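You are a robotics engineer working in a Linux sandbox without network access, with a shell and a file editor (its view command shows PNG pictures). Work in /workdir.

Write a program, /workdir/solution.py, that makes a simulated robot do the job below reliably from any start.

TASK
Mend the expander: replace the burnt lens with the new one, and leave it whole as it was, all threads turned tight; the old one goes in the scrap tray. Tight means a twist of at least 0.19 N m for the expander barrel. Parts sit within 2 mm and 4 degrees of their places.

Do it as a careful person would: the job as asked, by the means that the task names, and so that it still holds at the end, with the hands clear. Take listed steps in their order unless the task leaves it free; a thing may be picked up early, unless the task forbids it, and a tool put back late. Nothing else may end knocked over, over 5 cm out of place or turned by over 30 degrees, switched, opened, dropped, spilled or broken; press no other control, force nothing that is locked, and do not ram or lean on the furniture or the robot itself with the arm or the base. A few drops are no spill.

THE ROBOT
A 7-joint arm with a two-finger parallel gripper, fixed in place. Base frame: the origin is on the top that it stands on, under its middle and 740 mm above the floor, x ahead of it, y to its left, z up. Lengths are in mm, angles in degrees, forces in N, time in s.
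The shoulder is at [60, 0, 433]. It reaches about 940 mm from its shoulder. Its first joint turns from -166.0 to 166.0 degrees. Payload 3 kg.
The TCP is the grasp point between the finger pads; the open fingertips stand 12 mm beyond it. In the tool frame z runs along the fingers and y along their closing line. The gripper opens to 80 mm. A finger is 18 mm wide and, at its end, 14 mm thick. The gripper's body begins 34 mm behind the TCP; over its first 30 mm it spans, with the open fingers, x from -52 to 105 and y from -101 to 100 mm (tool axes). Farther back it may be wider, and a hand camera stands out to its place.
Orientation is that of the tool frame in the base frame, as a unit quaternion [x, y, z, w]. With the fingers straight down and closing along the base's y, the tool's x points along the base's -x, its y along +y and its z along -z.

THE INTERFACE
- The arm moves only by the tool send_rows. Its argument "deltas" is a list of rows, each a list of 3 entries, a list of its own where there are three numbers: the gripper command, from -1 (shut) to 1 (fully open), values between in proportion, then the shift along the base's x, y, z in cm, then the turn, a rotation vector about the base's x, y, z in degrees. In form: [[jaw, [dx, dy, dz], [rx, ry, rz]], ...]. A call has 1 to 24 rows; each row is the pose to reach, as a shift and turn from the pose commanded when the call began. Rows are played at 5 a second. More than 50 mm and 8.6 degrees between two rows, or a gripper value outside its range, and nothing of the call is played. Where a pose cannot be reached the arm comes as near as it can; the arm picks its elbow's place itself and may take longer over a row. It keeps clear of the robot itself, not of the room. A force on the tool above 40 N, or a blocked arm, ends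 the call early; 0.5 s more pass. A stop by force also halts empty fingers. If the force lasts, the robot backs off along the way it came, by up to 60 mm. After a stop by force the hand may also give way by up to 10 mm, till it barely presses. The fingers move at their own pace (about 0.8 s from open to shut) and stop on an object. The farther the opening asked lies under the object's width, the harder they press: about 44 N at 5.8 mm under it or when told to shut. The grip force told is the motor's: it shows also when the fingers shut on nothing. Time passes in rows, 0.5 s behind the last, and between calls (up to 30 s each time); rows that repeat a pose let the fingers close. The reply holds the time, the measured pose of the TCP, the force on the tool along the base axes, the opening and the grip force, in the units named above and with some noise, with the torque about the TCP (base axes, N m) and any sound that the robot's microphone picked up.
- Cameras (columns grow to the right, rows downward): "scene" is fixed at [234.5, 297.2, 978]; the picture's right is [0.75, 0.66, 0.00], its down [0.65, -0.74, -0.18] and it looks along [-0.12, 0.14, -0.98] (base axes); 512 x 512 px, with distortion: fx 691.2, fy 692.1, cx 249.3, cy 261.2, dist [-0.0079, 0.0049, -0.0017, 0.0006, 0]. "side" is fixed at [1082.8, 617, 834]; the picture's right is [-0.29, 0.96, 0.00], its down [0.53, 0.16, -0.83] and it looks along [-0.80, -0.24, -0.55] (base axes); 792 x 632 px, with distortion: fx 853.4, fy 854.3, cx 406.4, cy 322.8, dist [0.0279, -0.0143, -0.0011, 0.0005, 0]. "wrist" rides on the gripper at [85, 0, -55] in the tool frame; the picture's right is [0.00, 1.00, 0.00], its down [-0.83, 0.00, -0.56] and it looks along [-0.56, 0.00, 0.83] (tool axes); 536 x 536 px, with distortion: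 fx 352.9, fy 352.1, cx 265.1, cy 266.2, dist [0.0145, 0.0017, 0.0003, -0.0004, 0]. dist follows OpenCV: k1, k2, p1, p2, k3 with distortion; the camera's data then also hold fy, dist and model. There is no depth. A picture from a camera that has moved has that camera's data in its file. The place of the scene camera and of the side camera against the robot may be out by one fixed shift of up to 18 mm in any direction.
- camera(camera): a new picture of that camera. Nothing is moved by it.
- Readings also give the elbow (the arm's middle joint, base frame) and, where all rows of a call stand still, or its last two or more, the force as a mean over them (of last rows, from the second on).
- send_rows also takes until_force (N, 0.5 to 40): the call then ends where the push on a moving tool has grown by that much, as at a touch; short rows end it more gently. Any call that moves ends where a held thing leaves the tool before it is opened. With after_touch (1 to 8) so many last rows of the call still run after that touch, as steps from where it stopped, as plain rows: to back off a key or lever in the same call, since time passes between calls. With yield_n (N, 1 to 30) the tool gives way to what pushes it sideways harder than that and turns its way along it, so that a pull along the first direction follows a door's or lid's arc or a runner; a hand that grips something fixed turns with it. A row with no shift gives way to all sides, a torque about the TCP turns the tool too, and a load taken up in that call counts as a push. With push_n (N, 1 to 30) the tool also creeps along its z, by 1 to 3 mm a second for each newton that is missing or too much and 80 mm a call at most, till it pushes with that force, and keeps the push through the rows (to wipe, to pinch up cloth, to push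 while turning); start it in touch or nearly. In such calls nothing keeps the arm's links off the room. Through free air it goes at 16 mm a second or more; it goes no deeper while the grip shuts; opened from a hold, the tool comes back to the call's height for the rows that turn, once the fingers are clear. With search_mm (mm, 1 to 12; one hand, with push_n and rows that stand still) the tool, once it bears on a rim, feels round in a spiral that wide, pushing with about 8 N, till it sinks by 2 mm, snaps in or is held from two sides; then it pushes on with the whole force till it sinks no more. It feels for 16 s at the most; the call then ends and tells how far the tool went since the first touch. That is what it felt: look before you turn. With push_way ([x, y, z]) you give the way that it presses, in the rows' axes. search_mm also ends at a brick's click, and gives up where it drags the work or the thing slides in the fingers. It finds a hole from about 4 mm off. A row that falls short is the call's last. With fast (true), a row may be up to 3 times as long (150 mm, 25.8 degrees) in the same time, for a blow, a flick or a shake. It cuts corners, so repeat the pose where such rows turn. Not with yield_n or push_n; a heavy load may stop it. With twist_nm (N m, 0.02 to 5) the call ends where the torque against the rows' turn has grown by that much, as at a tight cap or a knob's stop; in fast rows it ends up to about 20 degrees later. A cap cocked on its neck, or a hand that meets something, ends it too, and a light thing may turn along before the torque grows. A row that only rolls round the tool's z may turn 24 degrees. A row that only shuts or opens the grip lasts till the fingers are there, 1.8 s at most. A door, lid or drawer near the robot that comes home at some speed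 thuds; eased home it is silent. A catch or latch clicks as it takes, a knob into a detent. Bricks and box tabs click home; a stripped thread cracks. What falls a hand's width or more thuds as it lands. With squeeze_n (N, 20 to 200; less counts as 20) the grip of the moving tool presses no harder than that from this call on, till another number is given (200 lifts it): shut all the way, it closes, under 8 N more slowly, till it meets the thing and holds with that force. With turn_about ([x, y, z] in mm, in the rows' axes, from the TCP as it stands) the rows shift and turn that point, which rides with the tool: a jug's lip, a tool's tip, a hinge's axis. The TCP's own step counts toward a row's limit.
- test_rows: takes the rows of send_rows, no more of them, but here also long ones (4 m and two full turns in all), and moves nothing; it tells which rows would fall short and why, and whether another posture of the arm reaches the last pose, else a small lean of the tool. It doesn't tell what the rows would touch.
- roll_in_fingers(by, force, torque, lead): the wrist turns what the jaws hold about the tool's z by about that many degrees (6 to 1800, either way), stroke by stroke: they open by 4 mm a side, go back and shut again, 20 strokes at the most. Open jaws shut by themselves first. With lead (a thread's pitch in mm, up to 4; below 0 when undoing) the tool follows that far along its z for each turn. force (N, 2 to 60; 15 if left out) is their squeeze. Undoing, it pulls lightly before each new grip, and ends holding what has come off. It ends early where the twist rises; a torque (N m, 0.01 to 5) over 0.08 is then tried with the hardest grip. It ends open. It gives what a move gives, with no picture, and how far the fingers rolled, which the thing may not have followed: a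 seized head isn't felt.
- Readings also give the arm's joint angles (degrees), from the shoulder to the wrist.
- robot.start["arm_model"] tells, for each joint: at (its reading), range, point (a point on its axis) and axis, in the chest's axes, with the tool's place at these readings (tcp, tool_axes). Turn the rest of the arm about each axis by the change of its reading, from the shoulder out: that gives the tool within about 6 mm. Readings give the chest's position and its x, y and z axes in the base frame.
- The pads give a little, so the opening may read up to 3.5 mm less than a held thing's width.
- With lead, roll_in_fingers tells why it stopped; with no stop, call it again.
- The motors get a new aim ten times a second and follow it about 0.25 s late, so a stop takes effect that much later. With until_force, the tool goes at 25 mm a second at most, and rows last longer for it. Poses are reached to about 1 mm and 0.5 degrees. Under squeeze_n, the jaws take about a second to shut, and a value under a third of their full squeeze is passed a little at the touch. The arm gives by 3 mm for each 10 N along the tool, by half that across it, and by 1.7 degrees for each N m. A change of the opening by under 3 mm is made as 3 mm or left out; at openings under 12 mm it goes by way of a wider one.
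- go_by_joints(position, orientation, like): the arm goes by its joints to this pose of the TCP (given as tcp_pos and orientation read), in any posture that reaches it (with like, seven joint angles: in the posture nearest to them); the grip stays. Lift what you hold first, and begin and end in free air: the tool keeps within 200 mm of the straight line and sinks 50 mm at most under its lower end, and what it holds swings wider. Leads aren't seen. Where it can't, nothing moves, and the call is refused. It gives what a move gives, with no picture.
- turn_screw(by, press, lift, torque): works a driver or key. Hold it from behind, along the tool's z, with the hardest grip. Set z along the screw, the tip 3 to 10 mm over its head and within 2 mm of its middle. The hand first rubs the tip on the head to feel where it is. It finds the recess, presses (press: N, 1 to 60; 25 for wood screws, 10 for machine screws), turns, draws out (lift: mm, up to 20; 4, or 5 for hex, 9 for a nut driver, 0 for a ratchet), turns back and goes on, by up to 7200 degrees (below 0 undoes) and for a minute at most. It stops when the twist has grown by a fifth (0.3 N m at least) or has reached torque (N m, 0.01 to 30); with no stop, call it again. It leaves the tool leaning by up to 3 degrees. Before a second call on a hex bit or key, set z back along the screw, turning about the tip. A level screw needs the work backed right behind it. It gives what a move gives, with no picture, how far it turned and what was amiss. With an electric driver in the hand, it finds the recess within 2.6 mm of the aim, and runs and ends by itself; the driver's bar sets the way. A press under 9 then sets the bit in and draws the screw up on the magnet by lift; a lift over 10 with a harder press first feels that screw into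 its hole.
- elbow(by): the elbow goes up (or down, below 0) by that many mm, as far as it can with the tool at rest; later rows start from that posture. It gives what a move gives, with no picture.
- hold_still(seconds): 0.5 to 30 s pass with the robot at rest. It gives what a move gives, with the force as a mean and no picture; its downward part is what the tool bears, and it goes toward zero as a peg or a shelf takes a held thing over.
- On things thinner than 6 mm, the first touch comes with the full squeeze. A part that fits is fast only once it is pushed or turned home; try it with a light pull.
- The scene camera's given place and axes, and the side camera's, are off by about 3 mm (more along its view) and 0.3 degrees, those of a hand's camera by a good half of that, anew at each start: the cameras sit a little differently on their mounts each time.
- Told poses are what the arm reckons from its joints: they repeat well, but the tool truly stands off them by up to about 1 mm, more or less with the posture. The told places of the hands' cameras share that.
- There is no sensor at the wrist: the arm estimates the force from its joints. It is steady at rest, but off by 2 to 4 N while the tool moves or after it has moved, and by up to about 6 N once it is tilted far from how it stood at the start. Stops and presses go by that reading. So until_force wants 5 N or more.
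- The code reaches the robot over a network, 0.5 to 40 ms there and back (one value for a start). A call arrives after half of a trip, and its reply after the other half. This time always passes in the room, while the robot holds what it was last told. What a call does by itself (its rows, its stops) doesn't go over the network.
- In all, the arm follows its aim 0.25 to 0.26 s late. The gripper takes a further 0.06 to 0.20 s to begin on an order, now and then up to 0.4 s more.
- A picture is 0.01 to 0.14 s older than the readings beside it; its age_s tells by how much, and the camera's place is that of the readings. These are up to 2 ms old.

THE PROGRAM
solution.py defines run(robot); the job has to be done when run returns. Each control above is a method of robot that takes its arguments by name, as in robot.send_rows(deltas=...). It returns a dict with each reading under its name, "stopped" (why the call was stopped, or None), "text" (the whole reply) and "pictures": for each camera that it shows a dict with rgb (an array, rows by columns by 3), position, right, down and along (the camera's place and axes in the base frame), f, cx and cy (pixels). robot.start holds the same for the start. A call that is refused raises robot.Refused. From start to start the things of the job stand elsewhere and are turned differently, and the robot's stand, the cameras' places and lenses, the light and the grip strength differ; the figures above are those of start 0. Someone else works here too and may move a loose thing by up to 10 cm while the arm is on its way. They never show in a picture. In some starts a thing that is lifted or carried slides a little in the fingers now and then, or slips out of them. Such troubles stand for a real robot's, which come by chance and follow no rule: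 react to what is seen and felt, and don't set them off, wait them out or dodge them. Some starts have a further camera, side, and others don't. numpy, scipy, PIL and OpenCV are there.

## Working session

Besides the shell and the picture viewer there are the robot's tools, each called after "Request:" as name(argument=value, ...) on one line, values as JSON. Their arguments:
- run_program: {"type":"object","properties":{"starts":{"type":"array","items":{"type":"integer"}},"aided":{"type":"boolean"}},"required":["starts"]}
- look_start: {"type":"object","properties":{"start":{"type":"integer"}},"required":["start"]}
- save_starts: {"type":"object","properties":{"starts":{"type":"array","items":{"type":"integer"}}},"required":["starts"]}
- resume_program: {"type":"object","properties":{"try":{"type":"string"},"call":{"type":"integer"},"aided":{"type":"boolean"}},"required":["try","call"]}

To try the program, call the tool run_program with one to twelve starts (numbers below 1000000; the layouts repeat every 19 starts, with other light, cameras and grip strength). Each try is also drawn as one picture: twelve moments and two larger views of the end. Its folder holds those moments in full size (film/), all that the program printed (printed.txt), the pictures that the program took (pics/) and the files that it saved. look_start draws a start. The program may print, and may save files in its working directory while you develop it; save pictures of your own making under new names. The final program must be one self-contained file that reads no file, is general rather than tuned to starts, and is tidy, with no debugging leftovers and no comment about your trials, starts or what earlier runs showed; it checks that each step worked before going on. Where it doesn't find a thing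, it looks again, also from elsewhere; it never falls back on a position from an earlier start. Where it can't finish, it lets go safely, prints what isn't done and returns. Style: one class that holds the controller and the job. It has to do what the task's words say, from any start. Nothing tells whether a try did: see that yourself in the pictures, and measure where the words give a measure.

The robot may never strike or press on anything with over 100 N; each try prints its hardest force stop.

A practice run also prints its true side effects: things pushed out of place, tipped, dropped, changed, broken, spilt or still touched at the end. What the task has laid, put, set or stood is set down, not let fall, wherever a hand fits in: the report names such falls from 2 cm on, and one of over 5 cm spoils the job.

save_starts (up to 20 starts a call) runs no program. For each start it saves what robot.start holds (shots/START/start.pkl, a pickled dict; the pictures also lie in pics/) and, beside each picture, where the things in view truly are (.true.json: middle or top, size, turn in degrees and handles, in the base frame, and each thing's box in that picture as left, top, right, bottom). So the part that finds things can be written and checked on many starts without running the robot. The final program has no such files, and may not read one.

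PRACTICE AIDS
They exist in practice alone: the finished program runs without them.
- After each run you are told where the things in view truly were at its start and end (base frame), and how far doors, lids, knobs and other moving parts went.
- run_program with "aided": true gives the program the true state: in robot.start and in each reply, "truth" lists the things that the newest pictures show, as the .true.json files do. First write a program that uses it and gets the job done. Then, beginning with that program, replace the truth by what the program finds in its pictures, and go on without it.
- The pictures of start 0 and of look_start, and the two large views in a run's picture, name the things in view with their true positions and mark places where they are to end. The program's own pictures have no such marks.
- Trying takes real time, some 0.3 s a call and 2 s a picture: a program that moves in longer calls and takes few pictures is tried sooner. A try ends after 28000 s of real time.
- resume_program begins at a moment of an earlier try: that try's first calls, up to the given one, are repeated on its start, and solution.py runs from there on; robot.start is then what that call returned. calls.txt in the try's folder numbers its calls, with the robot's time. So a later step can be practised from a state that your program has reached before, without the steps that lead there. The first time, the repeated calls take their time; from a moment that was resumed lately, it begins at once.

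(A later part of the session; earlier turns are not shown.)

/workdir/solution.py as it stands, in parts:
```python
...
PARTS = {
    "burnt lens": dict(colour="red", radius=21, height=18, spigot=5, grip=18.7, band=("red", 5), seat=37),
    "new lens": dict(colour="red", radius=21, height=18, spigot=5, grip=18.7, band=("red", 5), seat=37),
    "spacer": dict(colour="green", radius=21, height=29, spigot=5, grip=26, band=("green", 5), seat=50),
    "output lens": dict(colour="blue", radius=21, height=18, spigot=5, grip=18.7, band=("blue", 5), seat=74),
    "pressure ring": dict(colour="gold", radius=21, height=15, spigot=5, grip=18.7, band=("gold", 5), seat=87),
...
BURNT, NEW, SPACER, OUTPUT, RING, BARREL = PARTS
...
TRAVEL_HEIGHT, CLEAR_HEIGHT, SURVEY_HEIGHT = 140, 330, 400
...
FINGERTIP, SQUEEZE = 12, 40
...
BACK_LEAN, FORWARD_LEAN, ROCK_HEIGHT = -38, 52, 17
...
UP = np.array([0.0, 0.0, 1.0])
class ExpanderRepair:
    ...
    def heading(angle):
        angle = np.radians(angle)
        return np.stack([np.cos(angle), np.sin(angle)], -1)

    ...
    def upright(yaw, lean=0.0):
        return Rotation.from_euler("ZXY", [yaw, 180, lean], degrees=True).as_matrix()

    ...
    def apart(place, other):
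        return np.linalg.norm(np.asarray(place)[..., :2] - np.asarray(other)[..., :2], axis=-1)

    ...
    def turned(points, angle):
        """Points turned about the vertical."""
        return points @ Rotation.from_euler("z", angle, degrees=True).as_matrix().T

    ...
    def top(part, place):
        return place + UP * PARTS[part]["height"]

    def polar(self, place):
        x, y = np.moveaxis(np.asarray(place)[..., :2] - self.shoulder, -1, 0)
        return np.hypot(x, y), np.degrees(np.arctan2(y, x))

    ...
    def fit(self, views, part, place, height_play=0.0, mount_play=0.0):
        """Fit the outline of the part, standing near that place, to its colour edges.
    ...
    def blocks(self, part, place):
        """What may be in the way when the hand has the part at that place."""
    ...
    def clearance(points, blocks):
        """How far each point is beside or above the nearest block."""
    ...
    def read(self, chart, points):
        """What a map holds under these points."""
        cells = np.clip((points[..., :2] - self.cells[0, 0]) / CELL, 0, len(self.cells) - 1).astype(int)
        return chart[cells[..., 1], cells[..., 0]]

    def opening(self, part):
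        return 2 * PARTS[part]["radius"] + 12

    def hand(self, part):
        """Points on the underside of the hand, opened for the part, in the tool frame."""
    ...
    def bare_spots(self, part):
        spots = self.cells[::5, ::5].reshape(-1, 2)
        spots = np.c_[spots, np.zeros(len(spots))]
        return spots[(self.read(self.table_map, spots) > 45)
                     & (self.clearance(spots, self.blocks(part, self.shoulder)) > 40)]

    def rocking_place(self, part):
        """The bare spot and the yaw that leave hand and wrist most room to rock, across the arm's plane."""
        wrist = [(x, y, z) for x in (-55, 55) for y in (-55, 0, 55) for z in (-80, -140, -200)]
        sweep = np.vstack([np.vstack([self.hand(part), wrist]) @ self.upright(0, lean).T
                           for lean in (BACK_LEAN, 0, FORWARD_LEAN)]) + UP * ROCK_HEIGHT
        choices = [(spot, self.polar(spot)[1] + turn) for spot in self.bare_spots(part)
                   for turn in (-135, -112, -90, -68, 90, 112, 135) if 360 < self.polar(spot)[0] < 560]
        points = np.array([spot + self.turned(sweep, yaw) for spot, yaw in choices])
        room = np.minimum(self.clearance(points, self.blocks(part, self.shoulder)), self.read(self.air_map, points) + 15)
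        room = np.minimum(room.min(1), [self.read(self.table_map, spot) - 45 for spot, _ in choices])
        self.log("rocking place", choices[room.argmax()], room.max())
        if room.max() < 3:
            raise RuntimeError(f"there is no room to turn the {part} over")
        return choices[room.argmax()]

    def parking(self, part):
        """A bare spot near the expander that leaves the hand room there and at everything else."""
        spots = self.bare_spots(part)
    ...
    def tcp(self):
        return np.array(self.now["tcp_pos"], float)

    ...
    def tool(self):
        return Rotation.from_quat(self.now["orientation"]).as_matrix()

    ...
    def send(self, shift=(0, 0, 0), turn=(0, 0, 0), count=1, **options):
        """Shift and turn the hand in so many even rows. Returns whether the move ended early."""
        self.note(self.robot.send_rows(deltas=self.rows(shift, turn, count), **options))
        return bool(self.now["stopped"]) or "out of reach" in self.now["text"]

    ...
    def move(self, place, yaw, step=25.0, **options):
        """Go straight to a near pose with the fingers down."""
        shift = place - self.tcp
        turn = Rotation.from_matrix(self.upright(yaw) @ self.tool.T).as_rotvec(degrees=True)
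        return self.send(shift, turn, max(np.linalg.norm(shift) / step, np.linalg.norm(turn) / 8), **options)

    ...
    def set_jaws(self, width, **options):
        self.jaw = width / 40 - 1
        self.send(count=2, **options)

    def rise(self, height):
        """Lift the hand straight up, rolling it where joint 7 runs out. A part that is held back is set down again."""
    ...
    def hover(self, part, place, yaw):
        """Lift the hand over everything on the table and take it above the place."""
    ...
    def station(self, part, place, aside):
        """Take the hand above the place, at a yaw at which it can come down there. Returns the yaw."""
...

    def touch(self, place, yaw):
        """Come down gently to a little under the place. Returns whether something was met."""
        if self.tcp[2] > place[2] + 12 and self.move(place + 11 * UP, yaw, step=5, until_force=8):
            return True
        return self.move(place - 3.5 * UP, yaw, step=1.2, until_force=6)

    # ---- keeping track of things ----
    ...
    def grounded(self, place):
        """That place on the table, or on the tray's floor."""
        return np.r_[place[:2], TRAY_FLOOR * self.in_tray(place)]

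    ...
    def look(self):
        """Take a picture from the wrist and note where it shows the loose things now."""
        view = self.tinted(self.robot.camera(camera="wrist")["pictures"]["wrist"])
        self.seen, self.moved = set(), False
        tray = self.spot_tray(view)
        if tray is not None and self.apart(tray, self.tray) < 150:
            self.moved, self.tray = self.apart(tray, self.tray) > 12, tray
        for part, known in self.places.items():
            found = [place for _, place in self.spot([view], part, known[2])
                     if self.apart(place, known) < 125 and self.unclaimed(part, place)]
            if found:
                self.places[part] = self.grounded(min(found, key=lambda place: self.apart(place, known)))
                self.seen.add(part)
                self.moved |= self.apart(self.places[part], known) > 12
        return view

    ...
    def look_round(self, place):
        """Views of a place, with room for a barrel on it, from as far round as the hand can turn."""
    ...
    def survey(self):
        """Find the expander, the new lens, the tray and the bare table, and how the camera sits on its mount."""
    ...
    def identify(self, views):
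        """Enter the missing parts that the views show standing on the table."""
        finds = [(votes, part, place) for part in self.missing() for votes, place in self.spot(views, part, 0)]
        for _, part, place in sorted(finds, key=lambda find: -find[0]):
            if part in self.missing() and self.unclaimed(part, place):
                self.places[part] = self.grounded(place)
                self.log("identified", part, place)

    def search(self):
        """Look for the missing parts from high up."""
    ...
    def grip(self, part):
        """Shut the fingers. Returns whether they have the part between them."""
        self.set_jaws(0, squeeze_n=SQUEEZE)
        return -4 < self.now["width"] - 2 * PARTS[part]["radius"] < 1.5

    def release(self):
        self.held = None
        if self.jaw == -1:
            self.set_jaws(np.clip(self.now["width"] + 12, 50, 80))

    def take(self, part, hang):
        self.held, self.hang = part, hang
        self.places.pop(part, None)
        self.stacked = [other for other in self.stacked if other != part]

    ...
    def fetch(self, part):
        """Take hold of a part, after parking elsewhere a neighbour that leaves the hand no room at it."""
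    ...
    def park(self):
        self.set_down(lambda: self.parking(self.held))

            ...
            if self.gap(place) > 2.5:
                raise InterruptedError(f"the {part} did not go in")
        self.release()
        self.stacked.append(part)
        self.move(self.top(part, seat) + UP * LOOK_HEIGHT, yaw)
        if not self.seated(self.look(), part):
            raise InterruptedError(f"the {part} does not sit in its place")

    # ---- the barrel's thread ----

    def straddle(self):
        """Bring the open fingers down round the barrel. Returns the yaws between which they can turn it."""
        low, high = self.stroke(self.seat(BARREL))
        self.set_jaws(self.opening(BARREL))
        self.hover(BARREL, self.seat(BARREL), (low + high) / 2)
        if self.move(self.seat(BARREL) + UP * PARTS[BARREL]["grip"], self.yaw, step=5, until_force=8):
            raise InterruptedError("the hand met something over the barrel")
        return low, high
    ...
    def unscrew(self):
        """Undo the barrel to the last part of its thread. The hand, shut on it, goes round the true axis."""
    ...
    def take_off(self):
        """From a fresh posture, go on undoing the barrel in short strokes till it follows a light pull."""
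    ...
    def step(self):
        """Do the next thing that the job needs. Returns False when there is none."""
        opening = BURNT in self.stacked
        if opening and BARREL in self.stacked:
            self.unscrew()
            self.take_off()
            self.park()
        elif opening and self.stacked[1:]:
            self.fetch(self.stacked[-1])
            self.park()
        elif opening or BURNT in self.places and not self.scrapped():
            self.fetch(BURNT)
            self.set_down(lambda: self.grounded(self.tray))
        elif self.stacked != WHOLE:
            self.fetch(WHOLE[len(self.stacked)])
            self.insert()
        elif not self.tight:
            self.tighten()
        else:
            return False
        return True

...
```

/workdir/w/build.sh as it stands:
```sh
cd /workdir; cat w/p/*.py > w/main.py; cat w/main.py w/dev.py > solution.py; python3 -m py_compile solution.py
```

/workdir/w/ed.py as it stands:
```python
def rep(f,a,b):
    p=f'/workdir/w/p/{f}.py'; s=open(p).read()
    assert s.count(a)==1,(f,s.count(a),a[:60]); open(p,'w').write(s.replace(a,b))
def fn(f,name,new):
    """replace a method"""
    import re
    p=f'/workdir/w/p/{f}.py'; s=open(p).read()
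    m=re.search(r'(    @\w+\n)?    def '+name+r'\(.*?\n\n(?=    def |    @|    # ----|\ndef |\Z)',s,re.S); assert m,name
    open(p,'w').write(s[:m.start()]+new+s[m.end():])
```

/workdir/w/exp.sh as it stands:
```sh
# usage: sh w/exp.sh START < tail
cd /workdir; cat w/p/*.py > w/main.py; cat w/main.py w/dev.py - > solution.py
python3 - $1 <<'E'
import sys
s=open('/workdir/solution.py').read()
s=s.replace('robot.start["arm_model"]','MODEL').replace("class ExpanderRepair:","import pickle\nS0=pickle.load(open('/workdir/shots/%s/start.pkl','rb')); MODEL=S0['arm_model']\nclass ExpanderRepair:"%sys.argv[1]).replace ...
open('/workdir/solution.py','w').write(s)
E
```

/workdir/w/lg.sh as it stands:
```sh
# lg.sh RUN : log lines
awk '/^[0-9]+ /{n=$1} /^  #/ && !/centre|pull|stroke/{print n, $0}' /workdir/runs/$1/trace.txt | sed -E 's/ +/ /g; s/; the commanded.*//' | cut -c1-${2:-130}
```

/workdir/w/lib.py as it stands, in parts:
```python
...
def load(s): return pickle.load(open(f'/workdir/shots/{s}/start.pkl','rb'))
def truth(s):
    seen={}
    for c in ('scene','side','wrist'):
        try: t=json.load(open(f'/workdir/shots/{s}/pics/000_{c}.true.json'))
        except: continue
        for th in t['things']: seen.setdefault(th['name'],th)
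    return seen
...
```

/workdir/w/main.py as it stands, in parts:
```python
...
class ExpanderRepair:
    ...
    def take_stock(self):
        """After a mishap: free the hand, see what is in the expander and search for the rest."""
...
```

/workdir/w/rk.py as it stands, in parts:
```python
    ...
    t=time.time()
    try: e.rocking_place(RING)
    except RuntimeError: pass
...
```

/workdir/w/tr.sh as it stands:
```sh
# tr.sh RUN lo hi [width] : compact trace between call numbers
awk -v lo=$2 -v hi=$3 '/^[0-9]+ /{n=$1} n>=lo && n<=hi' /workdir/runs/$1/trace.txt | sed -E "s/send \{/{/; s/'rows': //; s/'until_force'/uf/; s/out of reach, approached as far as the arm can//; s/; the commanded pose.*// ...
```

View /workdir/w/a.png

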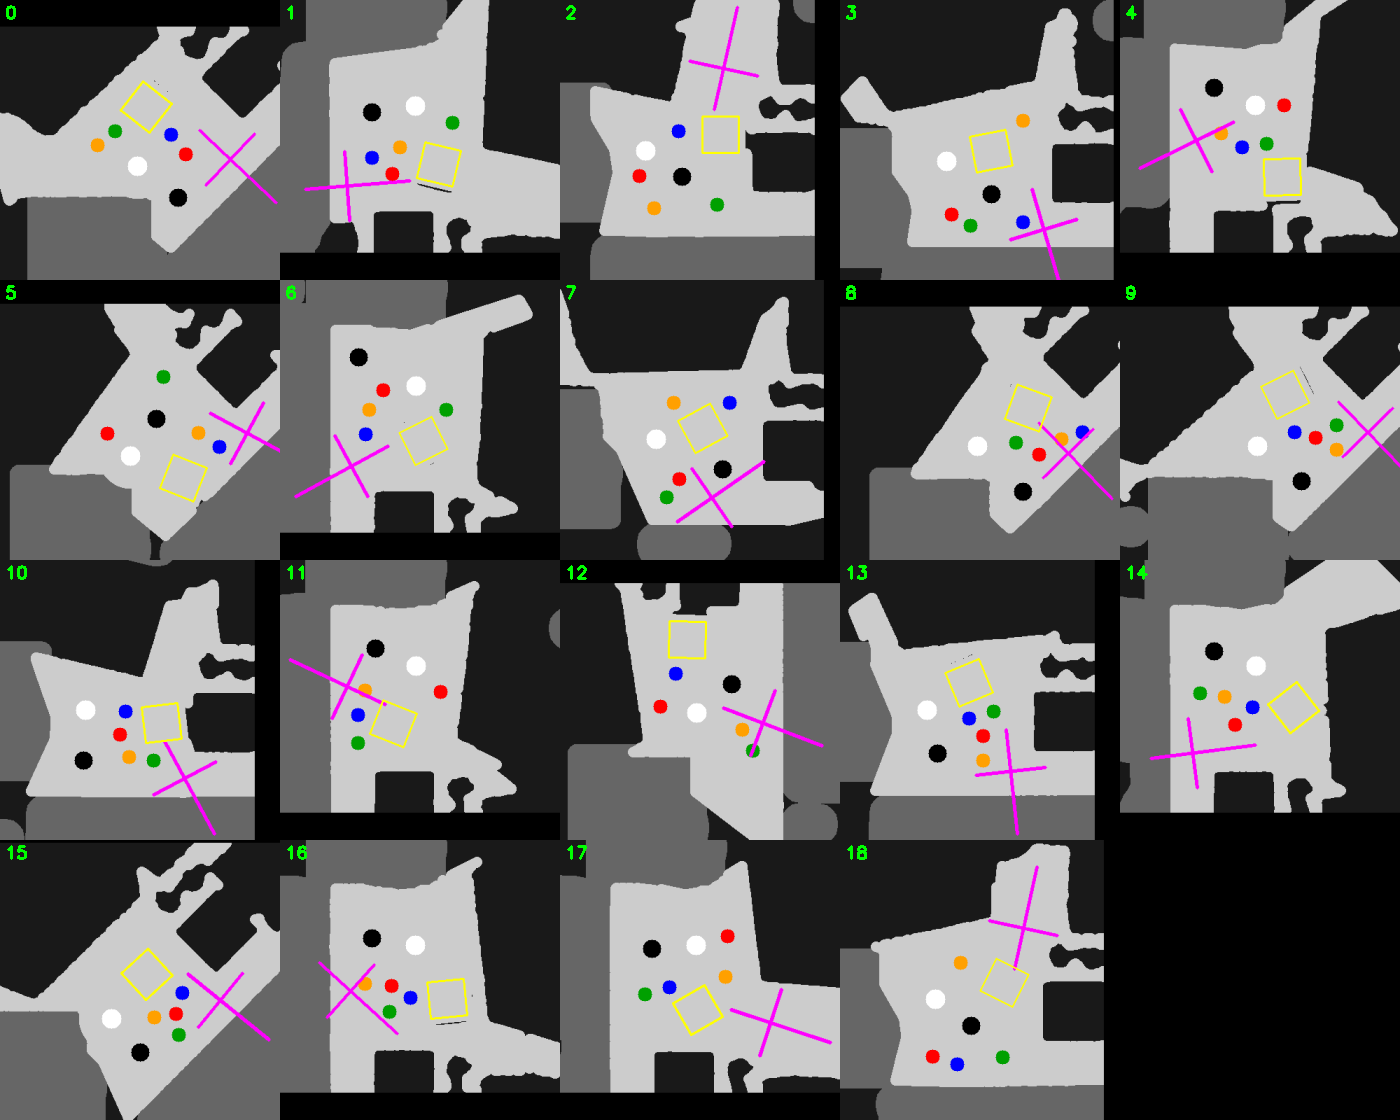

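```bash
cd /workdir/w; python3 - <<'E'
from ed import *
fn('4room','rocking_place','''    def rocking_place(self, part):
        """The bare spot and the yaw that leave hand and wrist most room to rock across the arm's plane."""
        wrist = [(*(radius * self.heading(turn)), z) for radius, z in ((45, -110), (55, -160), (60, -210))
                 for turn in range(0, 360, 45)]
        sweep = np.vstack([np.vstack([self.hand(part), wrist]) @ self.upright(0, lean).T
                           for lean in (BACK_LEAN, 0, FORWARD_LEAN)]) + UP * ROCK_HEIGHT
        choices = [(spot, self.polar(spot)[1] + turn) for spot in self.bare_spots(part)
                   for turn in (-135, -112, -90, -68, 68, 90, 112, 135) if 350 < self.polar(spot)[0] < 600]
        points = np.array([spot + self.turned(sweep, yaw) for spot, yaw in choices])
        room = np.minimum(self.clearance(points, self.blocks(part, self.shoulder)), self.read(self.air_map, points) + 15)
        room = np.minimum(room.min(1), [self.read(self.table_map, spot) - 45 for spot, _ in choices])
        self.log("rocking place", choices[room.argmax()], room.max())
        if room.max() < 0:
            raise RuntimeError(f"there is no room to turn the {part} over")
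        return choices[room.argmax()]

''')
fn('5move','move','''    def move(self, place, yaw, step=25.0, lean=0.0, **options):
        """Go straight to a near pose."""
        shift = place - self.tcp
        turn = Rotation.from_matrix(self.upright(yaw, lean) @ self.tool.T).as_rotvec(degrees=True)
        return self.send(shift, turn, max(np.linalg.norm(shift) / step, np.linalg.norm(turn) / 8), **options)

''')
rep('5move','''    def touch(self, place, yaw):
        """Come down gently to a little under the place. Returns whether something was met."""
        if self.tcp[2] > place[2] + 12 and self.move(place + 11 * UP, yaw, step=5, until_force=8):
            return True
        return self.move(place - 3.5 * UP, yaw, step=1.2, until_force=6)
''','''    def touch(self, place, yaw, lean=0.0):
        """Come down gently to a little under the place. Returns whether something was met."""
        if self.tcp[2] > place[2] + 12 and self.move(place + 11 * UP, yaw, step=5, lean=lean, until_force=8):
            return True
        return self.move(place - 3.5 * UP, yaw, step=1.2, lean=lean, until_force=6)
''')
rep('6find','''                self.places[part] = self.grounded(min(found, key=lambda place: self.apart(place, known)))
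                self.seen.add(part)
                self.moved |= self.apart(self.places[part], known) > 12
''','''                place = min(found, key=lambda place: self.apart(place, known))
                moved = self.apart(place, known) > 12
                self.places[part] = self.grounded(place) if moved else place
                self.seen.add(part)
                self.moved |= moved
''')
rep('6find','''                self.places[part] = self.grounded(place)
                self.log("identified", part, place)
''','''                self.places[part] = self.grounded(place)
                self.fallen |= {part} - {BURNT, BARREL}
                self.log("identified", part, place)
''')
rep('7job','''    # ---- the barrel's thread ----
''','''    # ---- parts that have fallen ----

    def examine(self, part):
        """Find a fallen part's true height from all round, and feel whether its spigot stands up over its body."""
        views = self.look_round(self.places[part])
        place, share, _ = self.fit(views, part, self.places[part], height_play=10)
        self.log("examined", part, place, share)
        if share < 0.45:
            del self.places[part]
            raise InterruptedError(f"the {part} does not stand flat")
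        self.set_jaws(self.opening(part))
        yaw = self.station(part, place, 0)
        if self.move(self.top(part, place) + UP * (FINGERTIP + 1.5), yaw, step=5, until_force=8):
            raise InterruptedError(f"the hand met something over the {part}")
        self.set_jaws(0, squeeze_n=SQUEEZE)
        upside_down = 25 < self.now["width"] < 37
        self.log("felt", self.now["width"])
        self.set_jaws(self.opening(part))
        self.places[part] = place
        self.fallen.remove(part)
        if upside_down:
            self.turn_over(part, place + UP * PARTS[part]["spigot"], yaw)

    def clasp(self, part, grip, yaw, lean=0.0):
        """Take hold of the part that lies between the open fingers, with the TCP at grip."""
        self.places.pop(part, None)
        if self.move(grip, yaw, step=3, lean=lean) or not self.grip(part):
            raise InterruptedError(f"the {part} could not be turned over")
        self.take(part, -UP * ROCK_HEIGHT)

    def turn_over(self, part, place, yaw):
        """Take a part that stands upside down to where there is room, and rock it on its side and then on its foot."""
        spot, across = self.rocking_place(part)
        self.clasp(part, place + UP * ROCK_HEIGHT, yaw)
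        self.hover(part, spot, across)
        self.touch(spot + UP * ROCK_HEIGHT, across)
        # the part is gripped as far from its foot for the second quarter turn as from its top for the first
        onward = np.r_[(2 * ROCK_HEIGHT - PARTS[part]["height"]) * self.heading(across), 0]
        rolling = UP * PARTS[part]["radius"]
        try:
            for start, end in ((UP * ROCK_HEIGHT, rolling), (onward + rolling, onward + UP * ROCK_HEIGHT)):
                self.release()
                self.clasp(part, spot + start, across, BACK_LEAN)
                self.rise(32)
                self.move(self.tcp, across, lean=FORWARD_LEAN)
                self.touch(spot + end, across, FORWARD_LEAN)
                self.log("rocked", self.tcp - spot)
        finally:
            self.release()
            self.rise(TRAVEL_HEIGHT)
            self.move(self.tcp, across)
            self.identify([self.look()])
            self.rise(CLEAR_HEIGHT)
        raise InterruptedError(f"the {part} stood upside down")

    # ---- the barrel's thread ----
''')
rep('7job','''        if opening and BARREL in self.stacked:
''','''        if self.fallen.intersection(self.places):
            self.examine(min(self.fallen.intersection(self.places)))
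        elif opening and BARREL in self.stacked:
''')
E
sh build.sh; cd /workdir/w; python3 rk.py | tr '\n' ';'
cat > t.py <<'E'

def _run(robot):
    e = ExpanderRepair(robot); e.move(np.r_[e.tcp[:2], CLEAR_HEIGHT], e.yaw); e.survey()
    e.unscrew(); e.take_off(); e.park()
    for _ in range(3): e.fetch(e.stacked[-1]); e.park()
    e.log('MISHAP', 'parked')
E
cd ..; cat w/t.py >> solution.py
```

```text
0 room 32 reach 432 off -90 t 3.2;1 room 19 reach 599 off 68 t 0.9;2 room 28 reach 535 off 68 t 1.0;3 room 3 reach 512 off 112 t 0.7;4 room 41 reach 446 off -90 t 0.8;5 room 9 reach 519 off 112 t 0.7;6 room 13 reach 532 off 135 t 0.4;7 room 5 reach 364 off -135 t 1.0;8 room 7 reach 403 off 68 t 0.5;9 room 9 reach 382 off 135 t 0.4;10 room 7 reach 372 off -90 t 0.7;11 room 7 reach 353 off 135 t 0.4;12 room 32 reach 590 off 135 t 0.9;13 room 24 reach 440 off -68 t 0.6;14 room 21 reach 539 off -68 t 0.9;15 room 12 reach 515 off 112 t 0.3;16 room 25 reach 452 off -68 t 0.6;17 room 35 reach 581 off -112 t 1.3;18 room 17 reach 585 off -135 t 0.8;
```

Request:
run_program(starts=[0,1,2,3,7,8], aided=true)

```text
start 0: the program ran to its end; ended at 244 s after 155 calls; force stops 0; side effects: none; picture: runs/067_start0/film.png
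truly, at the start (base frame, mm): new lens middle [234.0, 335.0, 9.0], turned 35.0 degrees; output lens middle [94.0, 302.0, 83.0], turned 45.0 degrees; pressure ring middle [94.0, 302.0, 95.0], turned 45.0 degrees; expander barrel middle [94.0, 302.0, 69.0], turned 45.0 degrees; exp scrap top [122.0, 473.0, 4.0], turned 52.0 degrees
truly, at the end (base frame, mm): new lens middle [234.0, 335.0, 9.0], turned 35.0 degrees; spacer tube middle [30.0, 400.0, 15.0], turned 42.0 degrees; output lens middle [191.0, 392.0, 9.0], turned 132.0 degrees; pressure ring middle [-20.0, 360.0, 8.0], turned 57.0 degrees; expander barrel middle [220.0, 210.0, 39.0], turned 33.0 degrees; burnt lens middle [95.0, 302.0, 46.0], turned 45.0 degrees; exp scrap top [122.0, 473.0, 4.0], turned 52.0 degrees; scrap tray middle [122.0, 473.0, 13.0], turned 52.0 degrees; expander leaflet middle [-66.0, 603.0, 133.0], turned 42.0 degrees; slotted post middle [267.0, 631.0, 55.0], turned 43.0 degrees; guard roof middle [394.0, 553.0, 16.0], turned 45.0 degrees; beam dump middle [331.0, 694.0, 18.0], turned 45.0 degrees

start 1: the program ran to its end; ended at 239 s after 156 calls; force stops 0; side effects: none; picture: runs/067_start1/film.png
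truly, at the start (base frame, mm): new lens middle [30.0, -475.0, 9.0], turned 64.0 degrees; output lens middle [97.0, -280.0, 83.0], turned -90.0 degrees; pressure ring middle [97.0, -280.0, 95.0], turned -90.0 degrees; expander barrel middle [97.0, -280.0, 69.0], turned -90.0 degrees; exp scrap top [163.0, -451.0, 4.0], turned -103.0 degrees; scrap tray middle [163.0, -451.0, 13.0], turned -103.0 degrees; slotted post middle [207.0, -635.0, 55.0], turned -92.0 degrees; guard roof middle [62.0, -670.0, 16.0], turned -90.0 degrees; beam dump middle [207.0, -725.0, 18.0], turned -90.0 degrees
truly, at the end (base frame, mm): new lens middle [30.0, -475.0, 9.0], turned 64.0 degrees; spacer tube middle [199.0, -340.0, 15.0], turned -162.0 degrees; output lens middle [-32.0, -420.0, 9.0], turned 137.0 degrees; pressure ring middle [39.0, -399.0, 8.0], turned -94.0 degrees; expander barrel middle [-31.0, -290.0, 39.0], turned -93.0 degrees; burnt lens middle [96.0, -280.0, 46.0], turned -90.0 degrees; exp scrap top [163.0, -451.0, 4.0], turned -103.0 degrees; scrap tray middle [163.0, -451.0, 13.0], turned -103.0 degrees; expander leaflet middle [396.0, -194.0, 133.0], turned -93.0 degrees; slotted post middle [207.0, -635.0, 55.0], turned -92.0 degrees; guard roof middle [62.0, -670.0, 16.0], turned -90.0 degrees; beam dump middle [207.0, -725.0, 18.0], turned -90.0 degrees

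start 2: the program ran to its end; ended at 228 s after 150 calls; force stops 0; side effects: none; picture: runs/067_start2/film.png
truly, at the start (base frame, mm): new lens middle [262.0, -25.0, 9.0], turned 94.0 degrees; output lens middle [280.0, 47.0, 83.0], turned 0.0 degrees; pressure ring middle [280.0, 47.0, 95.0], turned 0.0 degrees; expander barrel middle [280.0, 47.0, 69.0], turned 0.0 degrees; exp scrap top [495.0, 92.0, 4.0], turned -2.0 degrees; scrap tray middle [495.0, 92.0, 13.0], turned -2.0 degrees; slotted post middle [635.0, 157.0, 55.0], turned -2.0 degrees; guard roof middle [670.0, 12.0, 16.0], turned 0.0 degrees; beam dump middle [725.0, 157.0, 18.0], turned 0.0 degrees
truly, at the end (base frame, mm): new lens middle [262.0, -25.0, 9.0], turned 94.0 degrees; spacer tube middle [480.0, -110.0, 15.0], turned -18.0 degrees; output lens middle [391.0, 112.0, 9.0], turned -20.0 degrees; pressure ring middle [300.0, -120.0, 8.0], turned 0.0 degrees; expander barrel middle [380.0, -30.0, 39.0], turned 22.0 degrees; burnt lens middle [280.0, 47.0, 46.0], turned 0.0 degrees; exp scrap top [495.0, 92.0, 4.0], turned -2.0 degrees; scrap tray middle [495.0, 92.0, 13.0], turned -2.0 degrees; guard roof middle [670.0, 12.0, 16.0], turned 0.0 degrees; slotted post middle [635.0, 157.0, 55.0], turned -2.0 degrees

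start 3: the program ran to its end; ended at 238 s after 155 calls; force stops 0; side effects: none; picture: runs/067_start3/film.png
truly, at the start (base frame, mm): new lens middle [297.0, -6.0, 9.0], turned 123.0 degrees; output lens middle [280.0, 147.0, 83.0], turned 0.0 degrees; pressure ring middle [280.0, 147.0, 95.0], turned 0.0 degrees; expander barrel middle [280.0, 147.0, 69.0], turned 0.0 degrees; exp scrap top [411.0, 175.0, 4.0], turned -78.0 degrees; expander leaflet middle [303.0, 429.0, 133.0], turned 12.0 degrees; scrap tray middle [411.0, 175.0, 13.0], turned -78.0 degrees
truly, at the end (base frame, mm): new lens middle [297.0, -6.0, 9.0], turned 123.0 degrees; spacer tube middle [510.0, 210.0, 15.0], turned 147.0 degrees; output lens middle [351.0, -40.0, 9.0], turned -21.0 degrees; pressure ring middle [500.0, -30.0, 8.0], turned -30.0 degrees; expander barrel middle [410.0, 50.0, 39.0], turned -49.0 degrees; burnt lens middle [280.0, 147.0, 46.0], turned 0.0 degrees; exp scrap top [411.0, 175.0, 4.0], turned -78.0 degrees; slotted post middle [635.0, 257.0, 55.0], turned -2.0 degrees; scrap tray middle [411.0, 175.0, 13.0], turned -78.0 degrees; guard roof middle [670.0, 112.0, 16.0], turned 0.0 degrees; beam dump middle [725.0, 257.0, 18.0], turned 0.0 degrees; expander leaflet middle [303.0, 429.0, 133.0], turned 12.0 degrees; knurled nut middle [817.0, 12.0, 15.0], turned 0.0 degrees; guard base middle [880.0, 157.0, 70.0], turned 0.0 degrees; knurled nut middle [859.0, 12.0, 15.0], turned 0.0 degrees; guard leaflet middle [880.0, 435.0, 133.0], turned 0.0 degrees

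start 7: the program ran to its end; ended at 240 s after 156 calls; force stops 0; side effects: none; picture: runs/067_start7/film.png
truly, at the start (base frame, mm): new lens middle [347.0, -17.0, 9.0], turned 150.0 degrees; output lens middle [280.0, 97.0, 83.0], turned 0.0 degrees; pressure ring middle [280.0, 97.0, 95.0], turned 0.0 degrees; expander barrel middle [280.0, 97.0, 69.0], turned 0.0 degrees; exp scrap top [419.0, 124.0, 4.0], turned 118.0 degrees; scrap tray middle [419.0, 124.0, 13.0], turned 118.0 degrees; slotted post middle [635.0, 207.0, 55.0], turned -2.0 degrees; expander leaflet middle [304.0, 388.0, 133.0], turned 1.0 degrees; guard roof middle [670.0, 62.0, 16.0], turned 0.0 degrees; beam dump middle [725.0, 207.0, 18.0], turned 0.0 degrees
truly, at the end (base frame, mm): new lens middle [347.0, -17.0, 9.0], turned 150.0 degrees; spacer tube middle [351.0, 191.0, 15.0], turned -107.0 degrees; output lens middle [380.0, -80.0, 9.0], turned -36.0 degrees; pressure ring middle [300.0, -70.0, 8.0], turned 0.0 degrees; expander barrel middle [471.0, 10.0, 39.0], turned -46.0 degrees; burnt lens middle [280.0, 97.0, 46.0], turned 0.0 degrees; exp scrap top [419.0, 124.0, 4.0], turned 118.0 degrees; scrap tray middle [419.0, 124.0, 13.0], turned 118.0 degrees; expander leaflet middle [304.0, 388.0, 133.0], turned 1.0 degrees; slotted post middle [635.0, 207.0, 55.0], turned -2.0 degrees; guard roof middle [670.0, 62.0, 16.0], turned 0.0 degrees; beam dump middle [725.0, 207.0, 18.0], turned 0.0 degrees

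start 8: the program ran to its end; ended at 238 s after 156 calls; force stops 0; side effects: none; picture: runs/067_start8/film.png
truly, at the start (base frame, mm): new lens middle [270.0, 280.0, 9.0], turned 39.0 degrees; output lens middle [94.0, 302.0, 83.0], turned 45.0 degrees; pressure ring middle [94.0, 302.0, 95.0], turned 45.0 degrees; expander barrel middle [94.0, 302.0, 69.0], turned 45.0 degrees; exp scrap top [240.0, 414.0, 4.0], turned 160.0 degrees; slotted post middle [267.0, 631.0, 55.0], turned 43.0 degrees; scrap tray middle [240.0, 414.0, 13.0], turned 160.0 degrees; expander leaflet middle [-78.0, 431.0, 133.0], turned 55.0 degrees; guard roof middle [394.0, 553.0, 16.0], turned 45.0 degrees; beam dump middle [331.0, 694.0, 18.0], turned 45.0 degrees
truly, at the end (base frame, mm): new lens middle [270.0, 280.0, 9.0], turned 39.0 degrees; spacer tube middle [200.0, 331.0, 15.0], turned 15.0 degrees; output lens middle [150.0, 430.0, 9.0], turned -60.0 degrees; pressure ring middle [330.0, 320.0, 8.0], turned -9.0 degrees; expander barrel middle [220.0, 170.0, 39.0], turned 13.0 degrees; burnt lens middle [94.0, 302.0, 46.0], turned 45.0 degrees; exp scrap top [240.0, 414.0, 4.0], turned 160.0 degrees; scrap tray middle [240.0, 414.0, 13.0], turned 160.0 degrees; expander leaflet middle [-78.0, 431.0, 133.0], turned 55.0 degrees; slotted post middle [267.0, 631.0, 55.0], turned 43.0 degrees; guard roof middle [394.0, 553.0, 16.0], turned 45.0 degrees; beam dump middle [331.0, 694.0, 18.0], turned 45.0 degrees
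```

```bash
cd /workdir; ls runs/067_start*/state*; cat > w/flip.py <<'E'

def _run(robot):
    e = ExpanderRepair(robot); e.__dict__.update(pickle.load(open(STATE, 'rb')))
    def tell(tag, part):
        e.look(); t = robot.truth[NM[part]]; print(tag, part, t['centre'], t['tilt'], 'call', robot.n)
    for part in WHICH:
        place = e.places[part]
        try:
            e.set_jaws(e.opening(part)); yaw = e.station(part, place, 0); e.turn_over(part, place, yaw)
        except InterruptedError as m: tell(m, part)
        for _ in range(4):
            try:
                e.take_stock()
                while e.fallen: e.examine(min(e.fallen))
                tell('ok', part); break
            except InterruptedError as m: tell(m, part)
NM = {'spacer': 'spacer tube', 'output lens': 'output lens', 'pressure ring': 'pressure ring', 'burnt lens': 'burnt lens', 'barrel': 'expander barrel', 'new lens': 'new lens'}
E
cat > w/fl.sh <<'E'
# fl.sh START PARTS
(cat /workdir/w/flip.py; echo "STATE='$(ls /workdir/runs/067_start$1/state*.pkl)'; WHICH=[$2]") | sh /workdir/w/exp.sh $1
E
sh w/fl.sh 2 "RING"
```

```text
runs/067_start0/state155.pkl
runs/067_start1/state156.pkl
runs/067_start2/state150.pkl
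runs/067_start3/state155.pkl
runs/067_start7/state156.pkl
runs/067_start8/state156.pkl
```

Request:
resume_program(try="067_start2", call=150, aided=true)

```text
start 2: the program ran to its end; ended at 396 s after 91 calls; force stops 0; side effects: none; picture: runs/068_start2/film.png
truly, at the start (base frame, mm): new lens middle [262.0, -25.0, 9.0], turned 94.0 degrees; output lens middle [280.0, 47.0, 83.0], turned 0.0 degrees; pressure ring middle [280.0, 47.0, 95.0], turned 0.0 degrees; expander barrel middle [280.0, 47.0, 69.0], turned 0.0 degrees; exp scrap top [495.0, 92.0, 4.0], turned -2.0 degrees; scrap tray middle [495.0, 92.0, 13.0], turned -2.0 degrees; slotted post middle [635.0, 157.0, 55.0], turned -2.0 degrees; guard roof middle [670.0, 12.0, 16.0], turned 0.0 degrees; beam dump middle [725.0, 157.0, 18.0], turned 0.0 degrees
truly, at the end (base frame, mm): new lens middle [262.0, -25.0, 9.0], turned 94.0 degrees; spacer tube middle [480.0, -110.0, 15.0], turned -18.0 degrees; output lens middle [391.0, 112.0, 9.0], turned -20.0 degrees; pressure ring middle [463.0, 286.0, 8.0], turned 155.0 degrees; expander barrel middle [380.0, -30.0, 39.0], turned 22.0 degrees; burnt lens middle [280.0, 47.0, 46.0], turned 0.0 degrees; exp scrap top [495.0, 92.0, 4.0], turned -2.0 degrees; slotted post middle [635.0, 157.0, 55.0], turned -2.0 degrees; scrap tray middle [495.0, 92.0, 13.0], turned -2.0 degrees; guard roof middle [670.0, 12.0, 16.0], turned 0.0 degrees; expander leaflet middle [157.0, 321.0, 133.0], turned -9.0 degrees
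nd 107  ['hardest press of base, trunk or arm so far: 57 N']
  ! 46 send 107  ['hardest press of base, trunk or arm so far: 57 N']
  ! 48 send 107  ['hardest press of base, trunk or arm so far: 57 N']
  ! 49 send 140  ['hardest press of base, trunk or arm so far: 57 N']
  ! 50 go_b 140  ['hardest press of base, trunk or arm so far: 57 N']
  ! 52 send 22  thing, up to 5 N', 'hardest press of base, trunk or arm so far: 57 N']
  ! 53 send 22  ['hardest press of base, trunk or arm so far: 57 N']
  ! 54 send 22  ['hardest press of base, trunk or arm so far: 57 N']
  ! 55 send 17  ['hardest press of base, trunk or arm so far: 57 N']
  ! 56 send 17  ['hardest press of base, trunk or arm so far: 57 N']
  ! 57 send 107 row 6: the held thing left the tool; the comm ['hardest press of base, trunk or arm so far: 57 N']
the pressure ring has slipped out of the fingers pressure ring [547.0, 323.0, 8.0] 180 call 58
  ! 59 send 107  ['hardest press of base, trunk or arm so far: 57 N']
  ! 60 send 140  ['hardest press of base, trunk or arm so far: 57 N']
  ! 62 go_b 142  ['hardest press of base, trunk or arm so far: 57 N']
  ! 63 go_b 132  ['hardest press of base, trunk or arm so far: 57 N']
  ! 64 go_b 141  ['hardest press of base, trunk or arm so far: 57 N']
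  ! 65 send 186  ['hardest press of base, trunk or arm so far: 57 N']
  ! 67 send 141  ['hardest press of base, trunk or arm so far: 57 N']
  ! 69 send 141  ['hardest press of base, trunk or arm so far: 57 N']
  ! 71 send 141  ['hardest press of base, trunk or arm so far: 57 N']
  ! 73 go_b 133  ['hardest press of base, trunk or arm so far: 57 N']
  ! 74 go_b 143  ['hardest press of base, trunk or arm so far: 57 N']
  ! 75 go_b 140  ['hardest press of base, trunk or arm so far: 57 N']
  ! 76 send 152  ['hardest press of base, trunk or arm so far: 57 N']
  ! 78 send 107  ['hardest press of base, trunk or arm so far: 57 N']
  ! 80 send 108  ['hardest press of base, trunk or arm so far: 57 N']
  ! 82 send 106  ['hardest press of base, trunk or arm so far: 57 N']
  ! 84 send 106  ['hardest press of base, trunk or arm so far: 57 N']
  ! 85 send 141  ['hardest press of base, trunk or arm so far: 57 N']
  ! 86 go_b 140  ['hardest press of base, trunk or arm so far: 57 N']
  ! 88 send 23  ['hardest press of base, trunk or arm so far: 57 N']
  ! 89 send 23  ['hardest press of base, trunk or arm so far: 57 N']
  ! 90 send 23  ['hardest press of base, trunk or arm so far: 57 N']
ok pressure ring [463.0, 286.0, 8.0] 180 call 91
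```

```bash
cd /workdir; sed -i "s/, 'hardest press[^']*'//; s/\['hardest press[^']*'\]//" runs/068_start2/trace.txt; grep -n "hardest" runs/068_start2/printed.txt | head -3 | cut -c1-250; sh w/tr.sh 068_start2 1 27 250; sh w/lg.sh 068_start2; sh w/tr.sh 068_start2 50 58 250
```

```text
1:  ! 16 send 111 row 9: the arm was blocked (forearm on someth hing, up to 44 N', 'hardest press of base, trunk or arm so far: 43 N']
2:  ! 17 send 111  N', 'heard: thud', 'hardest press of base, trunk or arm so far: 43 N']
3:  ! 18 send 114 row 3: the arm was blocked (forearm on someth hing, up to 58 N', 'hardest press of base, trunk or arm so far: 57 N']
1 {(2,0.35,[0.0,0.0,0.0])} R1 t228.8 p[479.6,-109.7,139.8] yaw -6.1 tilt 0.2 F[-0.5,-0.3,-3.4] w52.8 0.1 q[-21,19,5,148,-7,12,-183]  
2 go_b {} R3 t230.7 p[474.4,-130.5,143.9] yaw -3.2 tilt 10.3 F[-1.4,-0.4,-1.9] w52.8 0.1 q[-22,19,-2,148,-53,4,-148]  
3 go_b {} R5 t232.5 p[406.6,-135.4,138.7] yaw 0.0 tilt 10.9 F[-0.9,0.4,-1.5] w52.8 0.1 q[-23,19,-11,149,-99,-4,-114]  
4 go_b {} R6 t234.3 p[299.8,-120.0,140.5] yaw 11.9 tilt 0.1 F[0.7,-0.1,-1.6] w52.8 0.0 q[-10,20,-26,150,-140,-14,-86]  
5 test_rows {(9,0.35,[-0.1,-0.6,-124.8])} every row is in reach
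  # rocking place (array([500.1,290.1,  0. ]),np.float64(101.39069228791394)) 29.0
6 {(24,0.35,[-0.1,-0.6,-123.5])} R15 t241.7 p[299.6,-120.9,16.5] yaw 11.9 tilt 0.2 F[-2.3,-0.8,-0.4] w52.8 0.0 q[-43,42,4,141,-142,4,-90]  
7 {'squeeze_n': 40,(2,-1.0,[0.0,0.0,0.0])} R17 t243.0 p[299.6,-120.9,16.6] yaw 11.9 tilt 0.2 F[-2.3,-1.1,-0.4] w40.9 40.8 q[-43,42,4,141,-142,4,-90]  
8 {(7,-1.0,[0.0,0.0,123.4])} R20 t245.0 p[299.5,-120.5,140.0] yaw 11.9 tilt 0.2 F[0.9,-2.1,-2.2] w40.9 40.9 q[-9,20,-28,150,-138,-14,-88]  
9 go_b {} R23 t246.7 p[415.4,-73.6,133.2] yaw -40.9 tilt 10.2 F[-2.4,0.7,-2.0] w40.9 41.1 q[-1,22,-22,146,-111,-7,-47]  
10 go_by_joints REFUSED it found no way there; nothing moved
11 go_b {} R27 t247.9 p[463.6,-42.1,134.6] yaw -67.4 tilt 14.0 F[-2.1,-0.7,-1.2] w40.9 40.7 q[3,22,-19,144,-97,-3,-28]  
12 go_b {} R29 t249.1 p[501.8,-6.5,137.1] yaw -94.8 tilt 16.3 F[-2.7,-2.3,-1.4] w40.9 40.9 q[6,23,-15,142,-84,0,-6]  
13 go_b {} R33 t251.1 p[547.8,79.0,141.8] yaw -151.6 tilt 16.6 F[-2.9,-1.4,-3.9] w40.9 40.9 q[17,25,-12,138,-54,7,31]  
14 go_b {} R37 t252.9 p[547.8,178.9,143.5] yaw 154.8 tilt 11.0 F[-1.6,-1.3,-1.8] w40.9 41.0 q[26,26,-6,134,-25,14,69]  
15 go_b {} R40 t254.6 p[500.1,290.5,140.2] yaw 101.6 tilt 0.3 F[0.3,0.0,-1.1] w40.9 41.3 q[33,27,0,130,0,21,111]  
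16 {uf: 8,(23,-1.0,[0.0,-0.4,-112.2])} R44 t256.9 p[503.7,293.4,110.7] yaw 101.2 tilt 1.0 F[-0.1,-0.3,-2.7] w40.9 40.9 q[41,33,-6,128,11,18,104] stopped in row 9: the arm was blocked (forearm on something outside)
17 {(2,np.float64(0.32),[0.0,0.0,0.0])} R46 t258.0 p[504.5,293.8,110.9] yaw 101.2 tilt 1.1 F[-0.7,-0.2,-2.0] w52.8 0.2 q[41,33,-6,128,11,17,103]  ['the forearm leant on something,up to 10 N','heard: thud']
18 {(24,np.float64(0.32),[-4.4,-3.7,-93.9],[-37.8,-6.6,-0.1])} R48 t259.0 p[508.1,294.7,113.7] yaw 101.0 tilt 1.7 F[0.1,0.2,-1.2] w52.8 0.1 q[45,33,-9,127,13,18,103] stopped in row 3: the arm was blocked (forearm on something outside)
19 {(2,np.float64(0.32),[0.0,0.0,26.3])} R49 t259.9 p[506.9,294.8,138.8] yaw 101.0 tilt 1.6 F[-0.2,-0.8,-0.7] w52.8 0.0 q[46,29,-11,129,12,21,104]  ['the forearm leant on something,up to 12 N']
20 {(1,np.float64(0.32),[0.0,0.0,0.0],[0.3,1.6,0.4])} R50 t260.7 p[508.0,294.8,138.8] yaw 101.4 tilt 0.2 F[-0.9,-0.5,-1.0] w52.8 0.1 q[45,29,-10,128,12,23,102]  
21 camera [('pressure ring',[546.0,325.0,8.0],180),('beam dump',[725.0,157.0,18.0],0),('expander leaflet',[169.0,319.0,133.0],0),('guard leaflet',[880.0,335.0,133.0],0)]
  # identified pressure ring [544.33 325.94   0.  ]
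22 {(10,np.float64(0.32),[0.0,0.0,191.2])} R57 t265.0 p[507.5,294.3,330.4] yaw 101.4 tilt 0.2 F[-0.8,0.9,-1.1] w52.8 0.0 q[48,5,-15,127,2,47,110]  
23 camera []
24 camera []
25 go_b {} R68 t271.8 p[432.0,79.2,399.7] yaw -167.9 tilt 19.9 F[0.6,2.0,-1.8] w52.8 0.0 q[12,-14,0,137,0,77,0]  
26 go_b {} R69 t273.7 p[521.3,-5.3,321.9] yaw -115.7 tilt 34.5 F[-4.9,-0.9,0.8] w52.8 0.0 q[8,-4,0,143,-48,48,-14]  
27 go_b {} R71 t275.6 p[491.8,46.1,216.4] yaw -48.9 tilt 33.7 F[0.0,-0.5,-0.3] w52.8 0.1 q[17,5,-12,150,-98,19,-28]  
5 # rocking place (array([500.1, 290.1, 0. ]), np.float64(101.39069228791394)) 29.0
21 # identified pressure ring [544.33 325.94 0. ]
36 # seated burnt lens [ 0.83 -0.26] 0.93
36 # stock ['burnt lens'] {'new lens': array([260.16, -25.7 , 0. ]), 'barrel': array([381.03, -30.06, 0. ]), 'output lens': array(
47 # examined pressure ring [545.61 323.92 -6.06] 0.94
53 # felt 31.9
54 # rocking place (array([500.1, 300.1, 0. ]), np.float64(102.2890103625087)) 25.39
61 # identified pressure ring [548.6 324.56 0. ]
72 # seated burnt lens [ 0.65 -0.42] 0.93
72 # stock ['burnt lens'] {'new lens': array([260.66, -25.67, 0. ]), 'barrel': array([381.03, -30.06, 0. ]), 'output lens': array(
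83 # examined pressure ring [546.5 322.7 -6.18] 0.96
89 # felt 0.0
50 go_b {} R126 t320.3 p[545.5,323.9,139.8] yaw 36.1 tilt 0.2 F[-1.4,-0.7,-1.7] w52.8 0.2 q[30,34,2,118,-3,27,-180]  
51 test_rows {(9,0.35,[0.1,0.0,-130.2])} every row is in reach
52 {uf: 8,(24,0.35,[0.1,0.0,-117.4])} R130 t325.7 p[545.9,324.3,22.3] yaw 36.0 tilt 0.2 F[-1.8,-1.2,-0.7] w52.8 0.0 q[31,51,1,110,-3,18,-179]  ['the forearm leant on something,up to 5 N']
53 {'squeeze_n': 40,(2,-1.0,[0.0,0.0,0.0])} R132 t327.4 p[545.8,324.3,22.1] yaw 36.0 tilt 0.2 F[-1.7,-1.3,-0.3] w31.9 37.8 q[31,51,1,110,-3,18,-179]  
  # felt 31.9
54 {(2,0.35,[0.0,0.0,0.0])} R134 t328.8 p[545.8,324.3,22.1] yaw 36.0 tilt 0.2 F[-1.9,-1.0,-0.3] w54.0 0.0 q[31,51,1,110,-3,18,-179]  
  # rocking place (array([500.1,300.1,  0. ]),np.float64(102.2890103625087)) 25.39
55 {(3,0.35,[-0.2,-0.4,-6.2])} R137 t331.6 p[545.7,323.8,16.8] yaw 36.0 tilt 0.3 F[0.2,-0.5,-1.1] w54.0 0.1 q[32,51,1,110,-4,17,-179]  
56 {'squeeze_n': 40,(2,-1.0,[0.0,0.0,0.0])} R139 t333.0 p[545.8,323.7,16.8] yaw 36.0 tilt 0.3 F[0.1,-0.5,-1.1] w40.7 38.4 q[32,51,1,110,-4,17,-179]  
57 {(7,-1.0,[0.0,0.0,123.2])} R140 t334.8 p[545.2,323.8,106.7] yaw 35.9 tilt 0.2 F[0.9,0.9,-0.8] w5.3 0.1 q[31,38,2,117,-3,24,-179] stopped in row 6: the held thing left the tool
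58 camera [('pressure ring',[547.0,323.0,8.0],180),('expander leaflet',[157.0,321.0,133.0],0)]
```

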